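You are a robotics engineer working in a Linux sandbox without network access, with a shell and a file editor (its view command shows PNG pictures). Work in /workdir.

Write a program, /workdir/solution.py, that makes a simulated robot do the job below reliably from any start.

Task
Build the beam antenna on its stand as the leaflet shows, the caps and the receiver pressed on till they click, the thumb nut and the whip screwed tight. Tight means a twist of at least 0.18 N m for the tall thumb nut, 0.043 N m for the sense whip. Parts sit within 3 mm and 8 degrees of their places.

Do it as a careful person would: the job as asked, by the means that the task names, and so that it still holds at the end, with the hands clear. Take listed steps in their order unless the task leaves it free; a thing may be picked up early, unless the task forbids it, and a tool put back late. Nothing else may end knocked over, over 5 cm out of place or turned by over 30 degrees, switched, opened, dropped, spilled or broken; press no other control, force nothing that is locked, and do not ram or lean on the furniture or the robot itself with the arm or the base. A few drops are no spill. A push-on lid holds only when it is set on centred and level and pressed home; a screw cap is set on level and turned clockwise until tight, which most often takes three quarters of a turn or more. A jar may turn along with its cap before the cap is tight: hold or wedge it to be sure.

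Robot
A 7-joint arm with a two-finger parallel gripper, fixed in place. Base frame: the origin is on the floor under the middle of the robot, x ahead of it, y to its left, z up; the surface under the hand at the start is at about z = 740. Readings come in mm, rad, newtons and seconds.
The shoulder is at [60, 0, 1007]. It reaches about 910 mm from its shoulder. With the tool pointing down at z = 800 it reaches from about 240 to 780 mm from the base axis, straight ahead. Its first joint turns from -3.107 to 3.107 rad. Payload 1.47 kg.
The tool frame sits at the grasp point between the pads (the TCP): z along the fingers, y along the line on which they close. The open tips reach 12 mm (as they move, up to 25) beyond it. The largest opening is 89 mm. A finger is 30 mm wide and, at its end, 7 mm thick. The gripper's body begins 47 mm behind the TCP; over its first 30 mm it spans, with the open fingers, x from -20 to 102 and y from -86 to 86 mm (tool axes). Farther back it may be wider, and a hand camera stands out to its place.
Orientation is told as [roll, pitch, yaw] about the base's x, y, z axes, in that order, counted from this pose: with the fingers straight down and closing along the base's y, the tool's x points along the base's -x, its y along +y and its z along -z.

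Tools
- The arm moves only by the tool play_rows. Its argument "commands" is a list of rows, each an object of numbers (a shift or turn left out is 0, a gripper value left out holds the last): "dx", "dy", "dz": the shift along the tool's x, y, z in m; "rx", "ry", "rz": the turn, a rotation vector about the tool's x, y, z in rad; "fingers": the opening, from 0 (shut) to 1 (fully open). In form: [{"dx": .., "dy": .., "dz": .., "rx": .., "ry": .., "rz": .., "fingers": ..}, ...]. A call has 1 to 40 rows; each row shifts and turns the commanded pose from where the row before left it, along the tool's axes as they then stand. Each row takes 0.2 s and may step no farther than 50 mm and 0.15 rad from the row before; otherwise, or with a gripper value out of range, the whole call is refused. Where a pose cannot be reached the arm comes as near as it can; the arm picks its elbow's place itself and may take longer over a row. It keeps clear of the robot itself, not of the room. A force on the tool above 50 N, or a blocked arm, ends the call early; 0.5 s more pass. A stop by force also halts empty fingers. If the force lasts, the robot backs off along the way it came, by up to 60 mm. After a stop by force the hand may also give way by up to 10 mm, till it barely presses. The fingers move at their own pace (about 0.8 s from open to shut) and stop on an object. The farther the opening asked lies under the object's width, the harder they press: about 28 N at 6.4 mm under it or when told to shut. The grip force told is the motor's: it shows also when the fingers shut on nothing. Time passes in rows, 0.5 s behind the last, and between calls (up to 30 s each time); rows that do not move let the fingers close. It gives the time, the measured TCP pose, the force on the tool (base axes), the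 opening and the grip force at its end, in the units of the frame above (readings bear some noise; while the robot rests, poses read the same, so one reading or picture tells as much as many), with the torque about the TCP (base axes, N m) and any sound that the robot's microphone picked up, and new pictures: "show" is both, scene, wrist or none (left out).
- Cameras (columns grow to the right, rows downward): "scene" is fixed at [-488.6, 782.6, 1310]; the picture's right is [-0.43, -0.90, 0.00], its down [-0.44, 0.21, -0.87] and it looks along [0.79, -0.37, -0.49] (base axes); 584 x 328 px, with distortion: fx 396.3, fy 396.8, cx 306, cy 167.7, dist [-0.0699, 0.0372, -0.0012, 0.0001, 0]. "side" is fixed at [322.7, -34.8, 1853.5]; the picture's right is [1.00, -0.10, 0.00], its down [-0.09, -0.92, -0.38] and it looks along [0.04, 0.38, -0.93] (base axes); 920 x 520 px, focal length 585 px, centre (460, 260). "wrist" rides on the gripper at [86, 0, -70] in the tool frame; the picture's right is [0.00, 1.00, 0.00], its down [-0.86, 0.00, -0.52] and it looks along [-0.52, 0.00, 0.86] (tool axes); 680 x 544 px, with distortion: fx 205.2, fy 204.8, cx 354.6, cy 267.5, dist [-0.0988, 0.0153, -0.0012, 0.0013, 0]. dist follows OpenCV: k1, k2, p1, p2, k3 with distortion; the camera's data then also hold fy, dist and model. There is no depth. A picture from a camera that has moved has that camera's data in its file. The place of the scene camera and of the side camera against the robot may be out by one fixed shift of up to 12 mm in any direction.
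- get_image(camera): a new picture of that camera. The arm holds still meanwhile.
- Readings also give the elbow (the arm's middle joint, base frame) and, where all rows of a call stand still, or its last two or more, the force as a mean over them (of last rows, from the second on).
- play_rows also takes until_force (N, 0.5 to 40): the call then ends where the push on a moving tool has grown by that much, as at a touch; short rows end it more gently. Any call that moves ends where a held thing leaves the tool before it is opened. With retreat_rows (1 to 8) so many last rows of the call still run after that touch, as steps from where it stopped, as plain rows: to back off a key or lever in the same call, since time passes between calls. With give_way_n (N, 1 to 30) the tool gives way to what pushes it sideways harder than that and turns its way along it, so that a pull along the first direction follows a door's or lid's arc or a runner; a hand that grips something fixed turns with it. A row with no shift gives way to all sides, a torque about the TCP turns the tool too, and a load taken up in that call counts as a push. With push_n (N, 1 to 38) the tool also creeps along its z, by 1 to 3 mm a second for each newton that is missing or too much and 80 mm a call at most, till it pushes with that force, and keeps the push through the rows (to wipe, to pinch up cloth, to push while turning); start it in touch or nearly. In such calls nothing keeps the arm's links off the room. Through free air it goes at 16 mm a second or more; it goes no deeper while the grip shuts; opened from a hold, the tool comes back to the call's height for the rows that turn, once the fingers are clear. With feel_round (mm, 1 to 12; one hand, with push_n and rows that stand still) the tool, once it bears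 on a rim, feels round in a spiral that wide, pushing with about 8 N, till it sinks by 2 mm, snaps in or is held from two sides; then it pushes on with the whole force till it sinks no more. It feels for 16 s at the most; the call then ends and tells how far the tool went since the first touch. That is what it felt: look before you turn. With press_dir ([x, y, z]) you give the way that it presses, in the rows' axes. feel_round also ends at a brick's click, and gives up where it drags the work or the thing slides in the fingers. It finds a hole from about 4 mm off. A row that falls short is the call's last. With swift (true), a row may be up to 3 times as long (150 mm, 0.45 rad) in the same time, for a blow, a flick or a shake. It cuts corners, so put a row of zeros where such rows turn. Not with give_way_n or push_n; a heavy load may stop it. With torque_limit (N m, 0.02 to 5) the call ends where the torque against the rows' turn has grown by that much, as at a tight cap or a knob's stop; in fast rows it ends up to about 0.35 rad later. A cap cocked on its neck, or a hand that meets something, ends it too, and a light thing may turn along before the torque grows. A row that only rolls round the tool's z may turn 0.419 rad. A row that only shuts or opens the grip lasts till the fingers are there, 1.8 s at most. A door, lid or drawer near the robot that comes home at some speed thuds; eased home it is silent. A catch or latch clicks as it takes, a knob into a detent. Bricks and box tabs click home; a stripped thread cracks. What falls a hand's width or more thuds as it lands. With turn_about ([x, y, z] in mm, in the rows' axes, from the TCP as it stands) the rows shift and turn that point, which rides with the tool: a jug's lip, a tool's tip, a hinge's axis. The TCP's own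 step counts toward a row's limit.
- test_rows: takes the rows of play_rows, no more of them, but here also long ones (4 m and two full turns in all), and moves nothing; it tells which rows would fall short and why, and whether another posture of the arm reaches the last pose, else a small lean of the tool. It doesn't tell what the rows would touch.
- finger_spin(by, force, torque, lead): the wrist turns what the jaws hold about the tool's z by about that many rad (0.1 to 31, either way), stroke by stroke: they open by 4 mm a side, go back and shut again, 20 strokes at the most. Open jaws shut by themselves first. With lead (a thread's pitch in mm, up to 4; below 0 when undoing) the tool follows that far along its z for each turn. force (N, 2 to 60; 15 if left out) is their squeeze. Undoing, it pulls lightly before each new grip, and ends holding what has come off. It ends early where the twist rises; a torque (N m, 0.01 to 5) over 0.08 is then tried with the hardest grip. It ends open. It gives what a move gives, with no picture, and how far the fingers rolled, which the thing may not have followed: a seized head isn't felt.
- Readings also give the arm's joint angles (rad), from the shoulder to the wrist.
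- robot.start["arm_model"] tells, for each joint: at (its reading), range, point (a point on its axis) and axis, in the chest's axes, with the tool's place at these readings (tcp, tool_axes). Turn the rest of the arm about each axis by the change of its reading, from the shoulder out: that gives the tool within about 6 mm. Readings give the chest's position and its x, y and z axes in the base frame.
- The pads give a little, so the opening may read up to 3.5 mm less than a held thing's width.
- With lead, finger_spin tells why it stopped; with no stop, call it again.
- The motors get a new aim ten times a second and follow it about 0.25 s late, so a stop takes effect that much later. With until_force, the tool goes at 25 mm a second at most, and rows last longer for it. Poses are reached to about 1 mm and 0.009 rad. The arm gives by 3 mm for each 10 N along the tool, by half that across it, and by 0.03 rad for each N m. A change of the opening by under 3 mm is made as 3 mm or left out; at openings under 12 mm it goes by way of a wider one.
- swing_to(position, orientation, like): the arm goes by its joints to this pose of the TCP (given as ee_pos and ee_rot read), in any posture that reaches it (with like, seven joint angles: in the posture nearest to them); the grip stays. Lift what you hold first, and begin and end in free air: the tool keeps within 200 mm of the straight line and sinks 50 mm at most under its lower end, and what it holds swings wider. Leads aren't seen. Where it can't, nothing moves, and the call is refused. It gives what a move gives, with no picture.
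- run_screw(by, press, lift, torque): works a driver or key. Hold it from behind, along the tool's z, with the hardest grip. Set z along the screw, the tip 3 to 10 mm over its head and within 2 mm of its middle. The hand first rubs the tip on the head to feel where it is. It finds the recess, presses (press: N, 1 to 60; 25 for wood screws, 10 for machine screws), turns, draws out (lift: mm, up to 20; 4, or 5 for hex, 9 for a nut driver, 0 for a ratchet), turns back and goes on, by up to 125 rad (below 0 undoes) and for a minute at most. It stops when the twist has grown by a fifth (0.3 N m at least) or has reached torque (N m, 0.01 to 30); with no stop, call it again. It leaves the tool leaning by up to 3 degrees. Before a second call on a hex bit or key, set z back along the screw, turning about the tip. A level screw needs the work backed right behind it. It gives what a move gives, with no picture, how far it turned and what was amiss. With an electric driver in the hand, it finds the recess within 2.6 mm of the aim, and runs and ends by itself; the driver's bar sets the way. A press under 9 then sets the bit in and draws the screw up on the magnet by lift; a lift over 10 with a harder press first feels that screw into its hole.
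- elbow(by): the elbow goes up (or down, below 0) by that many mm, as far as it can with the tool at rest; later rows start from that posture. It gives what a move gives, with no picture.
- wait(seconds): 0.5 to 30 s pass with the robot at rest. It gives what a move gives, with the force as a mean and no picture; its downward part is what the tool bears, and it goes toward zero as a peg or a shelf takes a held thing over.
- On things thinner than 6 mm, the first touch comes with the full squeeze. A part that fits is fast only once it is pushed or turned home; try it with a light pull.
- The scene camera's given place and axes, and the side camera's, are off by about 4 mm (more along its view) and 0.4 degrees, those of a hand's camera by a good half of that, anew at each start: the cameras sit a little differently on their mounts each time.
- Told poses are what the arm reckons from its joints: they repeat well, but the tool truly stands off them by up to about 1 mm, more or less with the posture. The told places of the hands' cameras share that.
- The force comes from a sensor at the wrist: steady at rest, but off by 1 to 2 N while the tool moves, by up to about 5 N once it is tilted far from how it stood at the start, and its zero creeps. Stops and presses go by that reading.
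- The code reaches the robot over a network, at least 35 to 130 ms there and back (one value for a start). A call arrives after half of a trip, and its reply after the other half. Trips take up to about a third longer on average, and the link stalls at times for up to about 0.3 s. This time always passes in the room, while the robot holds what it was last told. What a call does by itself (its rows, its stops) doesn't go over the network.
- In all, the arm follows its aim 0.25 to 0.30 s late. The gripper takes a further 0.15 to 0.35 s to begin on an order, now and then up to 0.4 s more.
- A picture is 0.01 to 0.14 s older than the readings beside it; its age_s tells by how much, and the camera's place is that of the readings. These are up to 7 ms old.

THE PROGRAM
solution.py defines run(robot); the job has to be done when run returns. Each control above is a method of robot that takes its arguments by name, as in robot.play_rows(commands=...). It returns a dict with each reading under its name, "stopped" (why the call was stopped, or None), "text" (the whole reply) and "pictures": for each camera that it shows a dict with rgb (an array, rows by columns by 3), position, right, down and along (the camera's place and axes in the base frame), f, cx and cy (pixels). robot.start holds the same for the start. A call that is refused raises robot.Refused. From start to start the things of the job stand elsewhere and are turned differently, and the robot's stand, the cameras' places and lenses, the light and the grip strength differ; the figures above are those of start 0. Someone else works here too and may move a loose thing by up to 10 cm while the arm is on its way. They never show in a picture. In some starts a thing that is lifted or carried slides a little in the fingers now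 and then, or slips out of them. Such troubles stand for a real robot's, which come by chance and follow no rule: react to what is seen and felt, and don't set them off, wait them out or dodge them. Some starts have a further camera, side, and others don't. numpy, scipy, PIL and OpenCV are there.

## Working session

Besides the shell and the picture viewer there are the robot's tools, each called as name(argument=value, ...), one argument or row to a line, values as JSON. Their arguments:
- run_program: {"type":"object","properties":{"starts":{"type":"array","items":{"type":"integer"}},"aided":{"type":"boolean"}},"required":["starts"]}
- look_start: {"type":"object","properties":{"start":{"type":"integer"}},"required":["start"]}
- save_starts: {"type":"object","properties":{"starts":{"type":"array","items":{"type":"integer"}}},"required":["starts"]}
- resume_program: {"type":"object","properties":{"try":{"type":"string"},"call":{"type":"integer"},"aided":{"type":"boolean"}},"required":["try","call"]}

Start 0 reads:
time_s: 0.0
ee_pos: [435.8, 244.1, 1049.9]
ee_rot: [0.0, 0.0, 0.0]
force: [0.0, 0.0, 0.0]
torque: [0.0, 0.0, 0.0]
opening: 88.8
finger_force: 0.1
joint angles: [0.592, -0.106, -0.014, 1.92, -0.002, 1.328, -2.564]
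elbow: [77.9, 11.0, 1303.9]
chest position: [-0.0, 0.1, 1007.0]
chest axes: [[1.0, 0.0002, 0.0], [-0.0002, 1.0, 0.0], [0.0, 0.0, 1.0]]
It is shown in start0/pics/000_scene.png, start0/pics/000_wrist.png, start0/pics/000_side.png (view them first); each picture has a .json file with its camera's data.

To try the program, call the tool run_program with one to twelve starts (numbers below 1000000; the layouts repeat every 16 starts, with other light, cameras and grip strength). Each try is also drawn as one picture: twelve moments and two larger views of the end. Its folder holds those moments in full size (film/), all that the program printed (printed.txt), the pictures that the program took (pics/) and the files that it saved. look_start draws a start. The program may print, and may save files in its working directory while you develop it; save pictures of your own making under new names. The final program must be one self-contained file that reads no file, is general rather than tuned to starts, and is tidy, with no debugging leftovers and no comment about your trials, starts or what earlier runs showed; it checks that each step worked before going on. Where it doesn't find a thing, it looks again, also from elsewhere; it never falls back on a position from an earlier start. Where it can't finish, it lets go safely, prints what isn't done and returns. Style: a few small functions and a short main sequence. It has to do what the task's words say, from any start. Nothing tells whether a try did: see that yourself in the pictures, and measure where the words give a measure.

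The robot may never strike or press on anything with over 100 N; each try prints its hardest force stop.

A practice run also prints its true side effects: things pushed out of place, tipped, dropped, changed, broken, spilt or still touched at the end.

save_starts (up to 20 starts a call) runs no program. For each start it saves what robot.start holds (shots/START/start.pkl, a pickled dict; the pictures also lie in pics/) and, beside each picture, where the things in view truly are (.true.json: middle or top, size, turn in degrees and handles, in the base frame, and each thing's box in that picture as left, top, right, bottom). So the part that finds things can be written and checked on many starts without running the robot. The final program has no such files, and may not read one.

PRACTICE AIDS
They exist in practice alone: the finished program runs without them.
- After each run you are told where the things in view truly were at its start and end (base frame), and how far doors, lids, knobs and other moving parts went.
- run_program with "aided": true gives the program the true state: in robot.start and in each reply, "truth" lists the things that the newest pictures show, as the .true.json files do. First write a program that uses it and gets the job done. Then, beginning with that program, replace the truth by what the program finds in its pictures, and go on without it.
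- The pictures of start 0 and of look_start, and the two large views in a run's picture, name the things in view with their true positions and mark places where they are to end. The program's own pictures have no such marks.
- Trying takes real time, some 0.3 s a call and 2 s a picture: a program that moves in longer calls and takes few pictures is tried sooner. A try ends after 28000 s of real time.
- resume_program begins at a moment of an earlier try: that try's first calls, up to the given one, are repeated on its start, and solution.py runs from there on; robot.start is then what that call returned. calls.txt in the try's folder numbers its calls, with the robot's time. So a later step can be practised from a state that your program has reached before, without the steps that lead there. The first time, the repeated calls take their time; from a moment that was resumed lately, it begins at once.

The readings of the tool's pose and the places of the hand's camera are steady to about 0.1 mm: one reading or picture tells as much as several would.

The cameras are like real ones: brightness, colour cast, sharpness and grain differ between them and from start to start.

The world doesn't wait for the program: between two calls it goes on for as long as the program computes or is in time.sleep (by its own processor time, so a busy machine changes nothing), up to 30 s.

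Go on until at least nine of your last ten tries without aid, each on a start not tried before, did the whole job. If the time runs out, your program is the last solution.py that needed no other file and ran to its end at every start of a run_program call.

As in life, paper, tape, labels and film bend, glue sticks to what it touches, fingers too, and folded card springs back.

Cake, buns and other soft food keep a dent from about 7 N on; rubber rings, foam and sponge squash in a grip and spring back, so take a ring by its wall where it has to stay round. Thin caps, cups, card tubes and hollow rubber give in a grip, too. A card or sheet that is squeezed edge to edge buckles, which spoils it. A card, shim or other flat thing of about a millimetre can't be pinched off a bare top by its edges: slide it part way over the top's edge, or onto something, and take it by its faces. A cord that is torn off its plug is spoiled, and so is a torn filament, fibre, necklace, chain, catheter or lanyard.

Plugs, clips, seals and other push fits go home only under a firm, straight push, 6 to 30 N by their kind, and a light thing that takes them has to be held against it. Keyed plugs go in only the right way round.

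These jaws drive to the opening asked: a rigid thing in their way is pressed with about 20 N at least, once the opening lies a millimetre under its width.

```bash
cd /workdir; ls -laR . | head -50; for f in start0/pics/*.json; do echo $f; cat $f; echo; done; nproc; free -g; python3 -c "import cv2, scipy, numpy; print(cv2.__version__, scipy.__version__, numpy.__version__)"
```

```text
.:
total 16
drwxr-xr-x  4 agent agent 4096 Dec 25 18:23 .
drwxr-xr-x 22 root  root  4096 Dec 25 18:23 ..
drwxr-xr-x  2 agent agent 4096 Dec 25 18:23 pics
drwxr-xr-x  3 agent agent 4096 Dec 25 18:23 start0

./pics:
total 8
drwxr-xr-x 2 agent agent 4096 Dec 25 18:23 .
drwxr-xr-x 4 agent agent 4096 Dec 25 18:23 ..

./start0:
total 12
drwxr-xr-x 3 agent agent 4096 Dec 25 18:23 .
drwxr-xr-x 4 agent agent 4096 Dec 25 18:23 ..
drwxr-xr-x 2 agent agent 4096 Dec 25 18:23 pics

./start0/pics:
total 1452
drwxr-xr-x 2 agent agent   4096 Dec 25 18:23 .
drwxr-xr-x 3 agent agent   4096 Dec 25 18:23 ..
-rw-r--r-- 1 agent agent    276 Jan  1  1970 000_scene.json
-rw-r--r-- 1 agent agent 275572 Jan  1  1970 000_scene.png
-rw-r--r-- 1 agent agent    195 Jan  1  1970 000_side.json
-rw-r--r-- 1 agent agent 666130 Jan  1  1970 000_side.png
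-rw-r--r-- 1 agent agent    272 Jan  1  1970 000_wrist.json
-rw-r--r-- 1 agent agent 519604 Jan  1  1970 000_wrist.png
start0/pics/000_scene.json
{"position": [-488.6, 782.6, 1310.0], "right": [-0.427, -0.9042, 0.0], "down": [-0.4419, 0.2087, -0.8725], "along": [0.7889, -0.3726, -0.4887], "f": 396.3, "cx": 306.0, "cy": 167.7, "fy": 396.8, "dist": [-0.0699, 0.0372, -0.0012, 0.0001, 0], "model": "radial", "age_s": 0.038}
start0/pics/000_side.json
{"position": [322.7, -34.8, 1853.5], "right": [0.9954, -0.0959, 0.0], "down": [-0.0888, -0.9217, -0.3776], "along": [0.0362, 0.3759, -0.926], "f": 585.4, "cx": 460.0, "cy": 260.0, "age_s": 0.036}
start0/pics/000_wrist.json
{"position": [350.1, 244.7, 1120.9], "right": [-0.0006, 1.0, -0.0005], "down": [0.856, 0.0007, 0.5168], "along": [0.5168, -0.0002, -0.856], "f": 205.2, "cx": 354.6, "cy": 267.5, "fy": 204.8, "dist": [-0.0988, 0.0153, -0.0012, 0.0013, 0], "model": "radial", "age_s": 0.017}
2
               total        used        free      shared  buff/cache   available
Mem:               3           0           3           0           0           3
Swap:              0           0           0
4.12.0 1.16.1 2.3.5
```

View /workdir/start0/pics/000_scene.png

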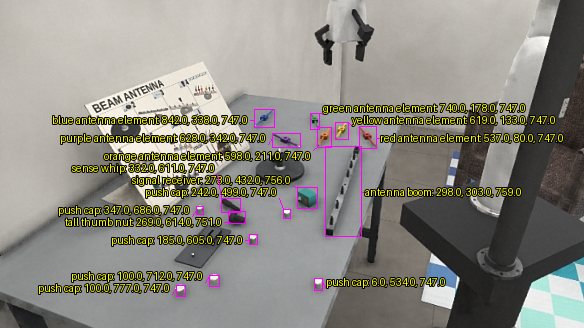

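View /workdir/start0/pics/000_wrist.png

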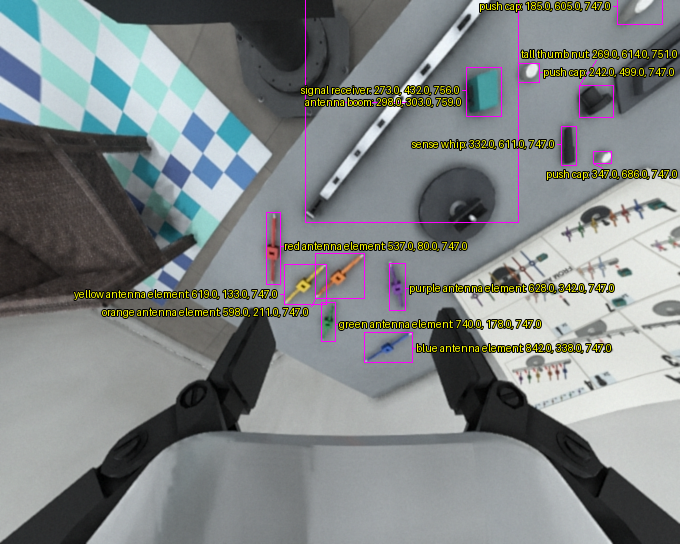

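View /workdir/start0/pics/000_side.png

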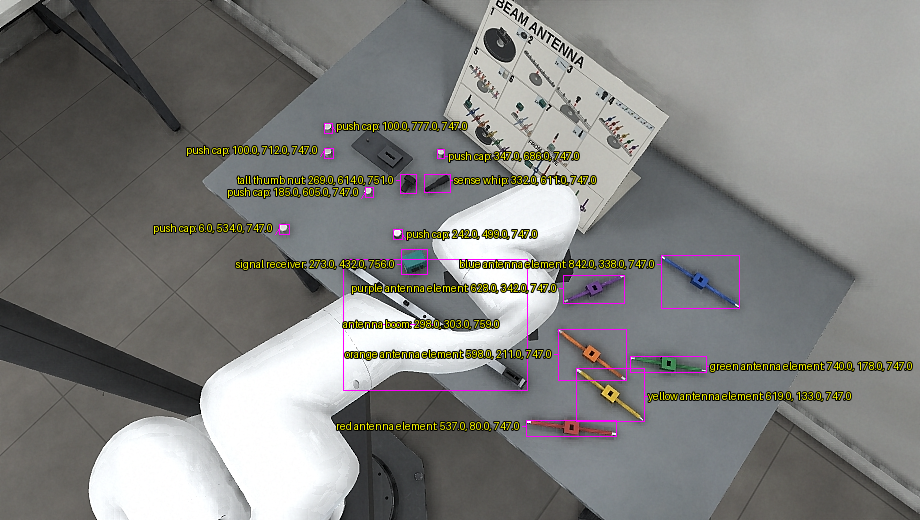

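save_starts(
  starts=[0,1,2,3,4,5,6,7,8,9,10,11,12,13,14,15],
)

```text
shots/0: start.pkl, pics/000_scene.true.json, pics/000_wrist.true.json, pics/000_side.true.json
shots/1: start.pkl, pics/000_scene.true.json, pics/000_wrist.true.json, pics/000_side.true.json
shots/2: start.pkl, pics/000_scene.true.json, pics/000_wrist.true.json, pics/000_side.true.json
shots/3: start.pkl, pics/000_scene.true.json, pics/000_wrist.true.json, pics/000_side.true.json
shots/4: start.pkl, pics/000_scene.true.json, pics/000_wrist.true.json, pics/000_side.true.json
shots/5: start.pkl, pics/000_scene.true.json, pics/000_wrist.true.json, pics/000_side.true.json
shots/6: start.pkl, pics/000_scene.true.json, pics/000_wrist.true.json, pics/000_side.true.json
shots/7: start.pkl, pics/000_scene.true.json, pics/000_wrist.true.json, pics/000_side.true.json
shots/8: start.pkl, pics/000_scene.true.json, pics/000_wrist.true.json, pics/000_side.true.json
shots/9: start.pkl, pics/000_scene.true.json, pics/000_wrist.true.json, pics/000_side.true.json
shots/10: start.pkl, pics/000_scene.true.json, pics/000_wrist.true.json, pics/000_side.true.json
shots/11: start.pkl, pics/000_scene.true.json, pics/000_wrist.true.json, pics/000_side.true.json
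shots/12: start.pkl, pics/000_scene.true.json, pics/000_wrist.true.json, pics/000_side.true.json
shots/13: start.pkl, pics/000_scene.true.json, pics/000_wrist.true.json, pics/000_side.true.json
shots/14: start.pkl, pics/000_scene.true.json, pics/000_wrist.true.json, pics/000_side.true.json
shots/15: start.pkl, pics/000_scene.true.json, pics/000_wrist.true.json, pics/000_side.true.json
```

```bash
cd /workdir; ls -la shots/0 shots/0/pics; cat shots/0/pics/000_side.true.json; echo; python3 -c "
import pickle
d=pickle.load(open('shots/0/start.pkl','rb'))
for k,v in d.items():
    if k=='pictures':
        for c,p in v.items(): print(c,{a:(b if a!='rgb' else b.shape) for a,b in p.items()})
    else: print(k,v)
"
```

```text
shots/0:
total 3064
drwxr-xr-x  3 agent agent    4096 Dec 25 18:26 .
drwxr-xr-x 18 agent agent    4096 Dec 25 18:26 ..
drwxr-xr-x  2 agent agent    4096 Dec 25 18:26 pics
-rw-r--r--  1 agent agent 3122861 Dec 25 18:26 start.pkl

shots/0/pics:
total 1428
drwxr-xr-x 2 agent agent   4096 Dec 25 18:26 .
drwxr-xr-x 3 agent agent   4096 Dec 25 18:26 ..
-rw-r--r-- 1 agent agent    276 Jan  1  1970 000_scene.json
-rw-r--r-- 1 agent agent 260558 Jan  1  1970 000_scene.png
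-rw-r--r-- 1 agent agent   2800 Jan  1  1970 000_scene.true.json
-rw-r--r-- 1 agent agent    195 Jan  1  1970 000_side.json
-rw-r--r-- 1 agent agent 653944 Jan  1  1970 000_side.png
-rw-r--r-- 1 agent agent   2800 Jan  1  1970 000_side.true.json
-rw-r--r-- 1 agent agent    272 Jan  1  1970 000_wrist.json
-rw-r--r-- 1 agent agent 510944 Jan  1  1970 000_wrist.png
-rw-r--r-- 1 agent agent   2708 Jan  1  1970 000_wrist.true.json
{"time_s": 0.0, "things": [{"name": "antenna boom", "centre": [298.0, 303.0, 759.0], "size": [432.0, 16.0, 38.0], "yaw": 140.0, "tilt": 0, "foot_top_z": [740.0, 778.0], "box": [343, 259, 527, 390]}, {"name": "blue antenna element", "centre": [842.0, 338.0, 747.0], "size": [22.0, 176.0, 14.0], "yaw": 47.0, "tilt": 0, "foot_top_z": [740.0, 754.0], "box": [661, 255, 739, 308]}, {"name": "red antenna element", "centre": [537.0, 80.0, 747.0], "size": [22.0, 164.0, 14.0], "yaw": 77.0, "tilt": 0, "foot_top_z": [740.0, 754.0], "box": [526, 420, 616, 436]}, {"name": "orange antenna element", "centre": [598.0, 211.0, 747.0], "size": [22.0, 154.0, 14.0], "yaw": 46.0, "tilt": 0, "foot_top_z": [740.0, 754.0], "box": [558, 329, 626, 380]}, {"name": "yellow antenna element", "centre": [619.0, 133.0, 747.0], "size": [22.0, 148.0, 14.0], "yaw": 45.0, "tilt": 0, "foot_top_z": [740.0, 754.0], "box": [576, 368, 644, 421]}, {"name": "green antenna element", "centre": [740.0, 178.0, 747.0], "size": [22.0, 142.0, 14.0], "yaw": -106.0, "tilt": 0, "foot_top_z": [740.0, 754.0], "box": [630, 356, 706, 372]}, {"name": "purple antenna element", "centre": [628.0, 342.0, 747.0], "size": [22.0, 136.0, 14.0], "yaw": -71.0, "tilt": 0, "foot_top_z": [740.0, 754.0], "box": [563, 275, 624, 303]}, {"name": "tall thumb nut", "centre": [269.0, 614.0, 751.0], "size": [25.0, 25.0, 35.0], "yaw":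 -128.0, "tilt": 78, "foot_top_z": [735.0, 767.0], "box": [400, 174, 416, 193]}, {"name": "push cap", "centre": [100.0, 777.0, 747.0], "size": [16.0, 16.0, 15.0], "yaw": 60.0, "tilt": 0, "foot_top_z": [740.0, 755.0], "box": [324, 123, 332, 133]}, {"name": "push cap", "centre": [100.0, 712.0, 747.0], "size": [16.0, 16.0, 15.0], "yaw": 67.0, "tilt": 0, "foot_top_z": [740.0, 755.0], "box": [324, 148, 333, 158]}, {"name": "push cap", "centre": [6.0, 534.0, 747.0], "size": [16.0, 16.0, 15.0], "yaw": -44.0, "tilt": 0, "foot_top_z": [740.0, 755.0], "box": [279, 224, 289, 234]}, {"name": "push cap", "centre": [347.0, 686.0, 747.0], "size": [16.0, 16.0, 15.0], "yaw": 165.0, "tilt": 0, "foot_top_z": [740.0, 755.0], "box": [437, 149, 444, 158]}, {"name": "push cap", "centre": [185.0, 605.0, 747.0], "size": [16.0, 16.0, 15.0], "yaw": 64.0, "tilt": 0, "foot_top_z": [740.0, 755.0], "box": [365, 187, 373, 197]}, {"name": "push cap", "centre": [242.0, 499.0, 747.0], "size": [16.0, 16.0, 15.0], "yaw": 162.0, "tilt": 0, "foot_top_z": [740.0, 755.0], "box": [393, 229, 402, 239]}, {"name": "signal receiver", "centre": [273.0, 432.0, 756.0], "size": [44.0, 32.0, 42.0], "yaw": -162.0, "tilt": 90, "foot_top_z": [740.0, 772.0], "box": [401, 249, 427, 274]}, {"name": "sense whip", "centre": [332.0, 611.0, 747.0], "size": [15.0, 15.0, 58.0], "yaw": -153.0, "tilt": 95, "foot_top_z": [737.0, 757.0], "box": [424, 174, 450, 192]}]}
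stopped None
text time_s: 0.0
ee_pos: [435.8, 244.1, 1049.9]
ee_rot: [0.0, 0.0, 0.0]
force: [0.0, 0.0, 0.0]
torque: [0.0, 0.0, 0.0]
opening: 88.8
finger_force: 0.1
joint angles: [0.592, -0.106, -0.014, 1.92, -0.002, 1.328, -2.564]
elbow: [77.9, 11.0, 1303.9]
chest position: [-0.0, 0.1, 1007.0]
chest axes: [[1.0, 0.0002, 0.0], [-0.0002, 1.0, 0.0], [0.0, 0.0, 1.0]]
time_s 0.0
ee_pos [435.8, 244.1, 1049.9]
ee_rot [0.0, 0.0, 0.0]
force [0.0, 0.0, 0.0]
torque [0.0, 0.0, 0.0]
opening 88.8
finger_force 0.1
joint angles [0.592, -0.106, -0.014, 1.92, -0.002, 1.328, -2.564]
elbow [77.9, 11.0, 1303.9]
chest position [-0.0, 0.1, 1007.0]
chest axes [[1.0, 0.0002, 0.0], [-0.0002, 1.0, 0.0], [0.0, 0.0, 1.0]]
scene {'position': array([-488.6,  782.6, 1310. ]), 'right': array([-0.427 , -0.9042,  0.    ]), 'down': array([-0.4419,  0.2087, -0.8725]), 'along': array([ 0.7889, -0.3726, -0.4887]), 'f': 396.3, 'cx': 306.0, 'cy': 167.7, 'fy': 396.8, 'dist': array([-0.0699,  0.0372, -0.0012,  0.0001,  0.    ]), 'model': 'radial', 'age_s': 0.038, 'rgb': (328, 584, 3)}
wrist {'position': array([ 350.1,  244.7, 1120.9]), 'right': array([-6.e-04,  1.e+00, -5.e-04]), 'down': array([8.560e-01, 7.000e-04, 5.168e-01]), 'along': array([ 5.168e-01, -2.000e-04, -8.560e-01]), 'f': 205.2, 'cx': 354.6, 'cy': 267.5, 'fy': 204.8, 'dist': array([-0.0988,  0.0153, -0.0012,  0.0013,  0.    ]), 'model': 'radial', 'age_s': 0.017, 'rgb': (544, 680, 3)}
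side {'position': array([ 322.7,  -34.8, 1853.5]), 'right': array([ 0.9954, -0.0959,  0.    ]), 'down': array([-0.0888, -0.9217, -0.3776]), 'along': array([ 0.0362,  0.3759, -0.926 ]), 'f': 585.4, 'cx': 460.0, 'cy': 260.0, 'age_s': 0.036, 'rgb': (520, 920, 3)}
arm_model {'at': [0.59167, -0.10594, -0.01466, 1.92039, -0.00175, 1.3275, -2.56406], 'range': [[-3.05433, 3.05433], [-2.02458, 2.05949], [-3.05433, 3.05433], [-0.05236, 3.15905], [-3.05433, 3.05433], [-1.65806, 3.10669], [-3.05433, 3.05433]], 'point': [[60.0, 0.0, 0.0], [60.0, 0.0, 0.0], [34.3, -17.3, 291.4], [78.1, 11.2, 296.9], [372.3, 202.8, 289.5], [372.3, 202.8, 289.5], [435.9, 244.2, 192.5]], 'axis': [[0.0, 0.0, 1.0], [-0.5577, 0.83, 0.0], [-0.0877, -0.0589, 0.9944], [-0.5456, 0.8381, 0.0015], [0.8131, 0.5298, -0.2413], [-0.5459, 0.8378, -0.0001], [-0.0002, -0.0003, -1.0]], 'slides': [False, False, False, False, False, False, False], 'tcp': [435.9, 244.2, 42.7], 'tool_axes': [[-1.0, 0.0001, 0.0002], [0.0001, 1.0, -0.0003], [-0.0002, -0.0003, -1.0]]}
```

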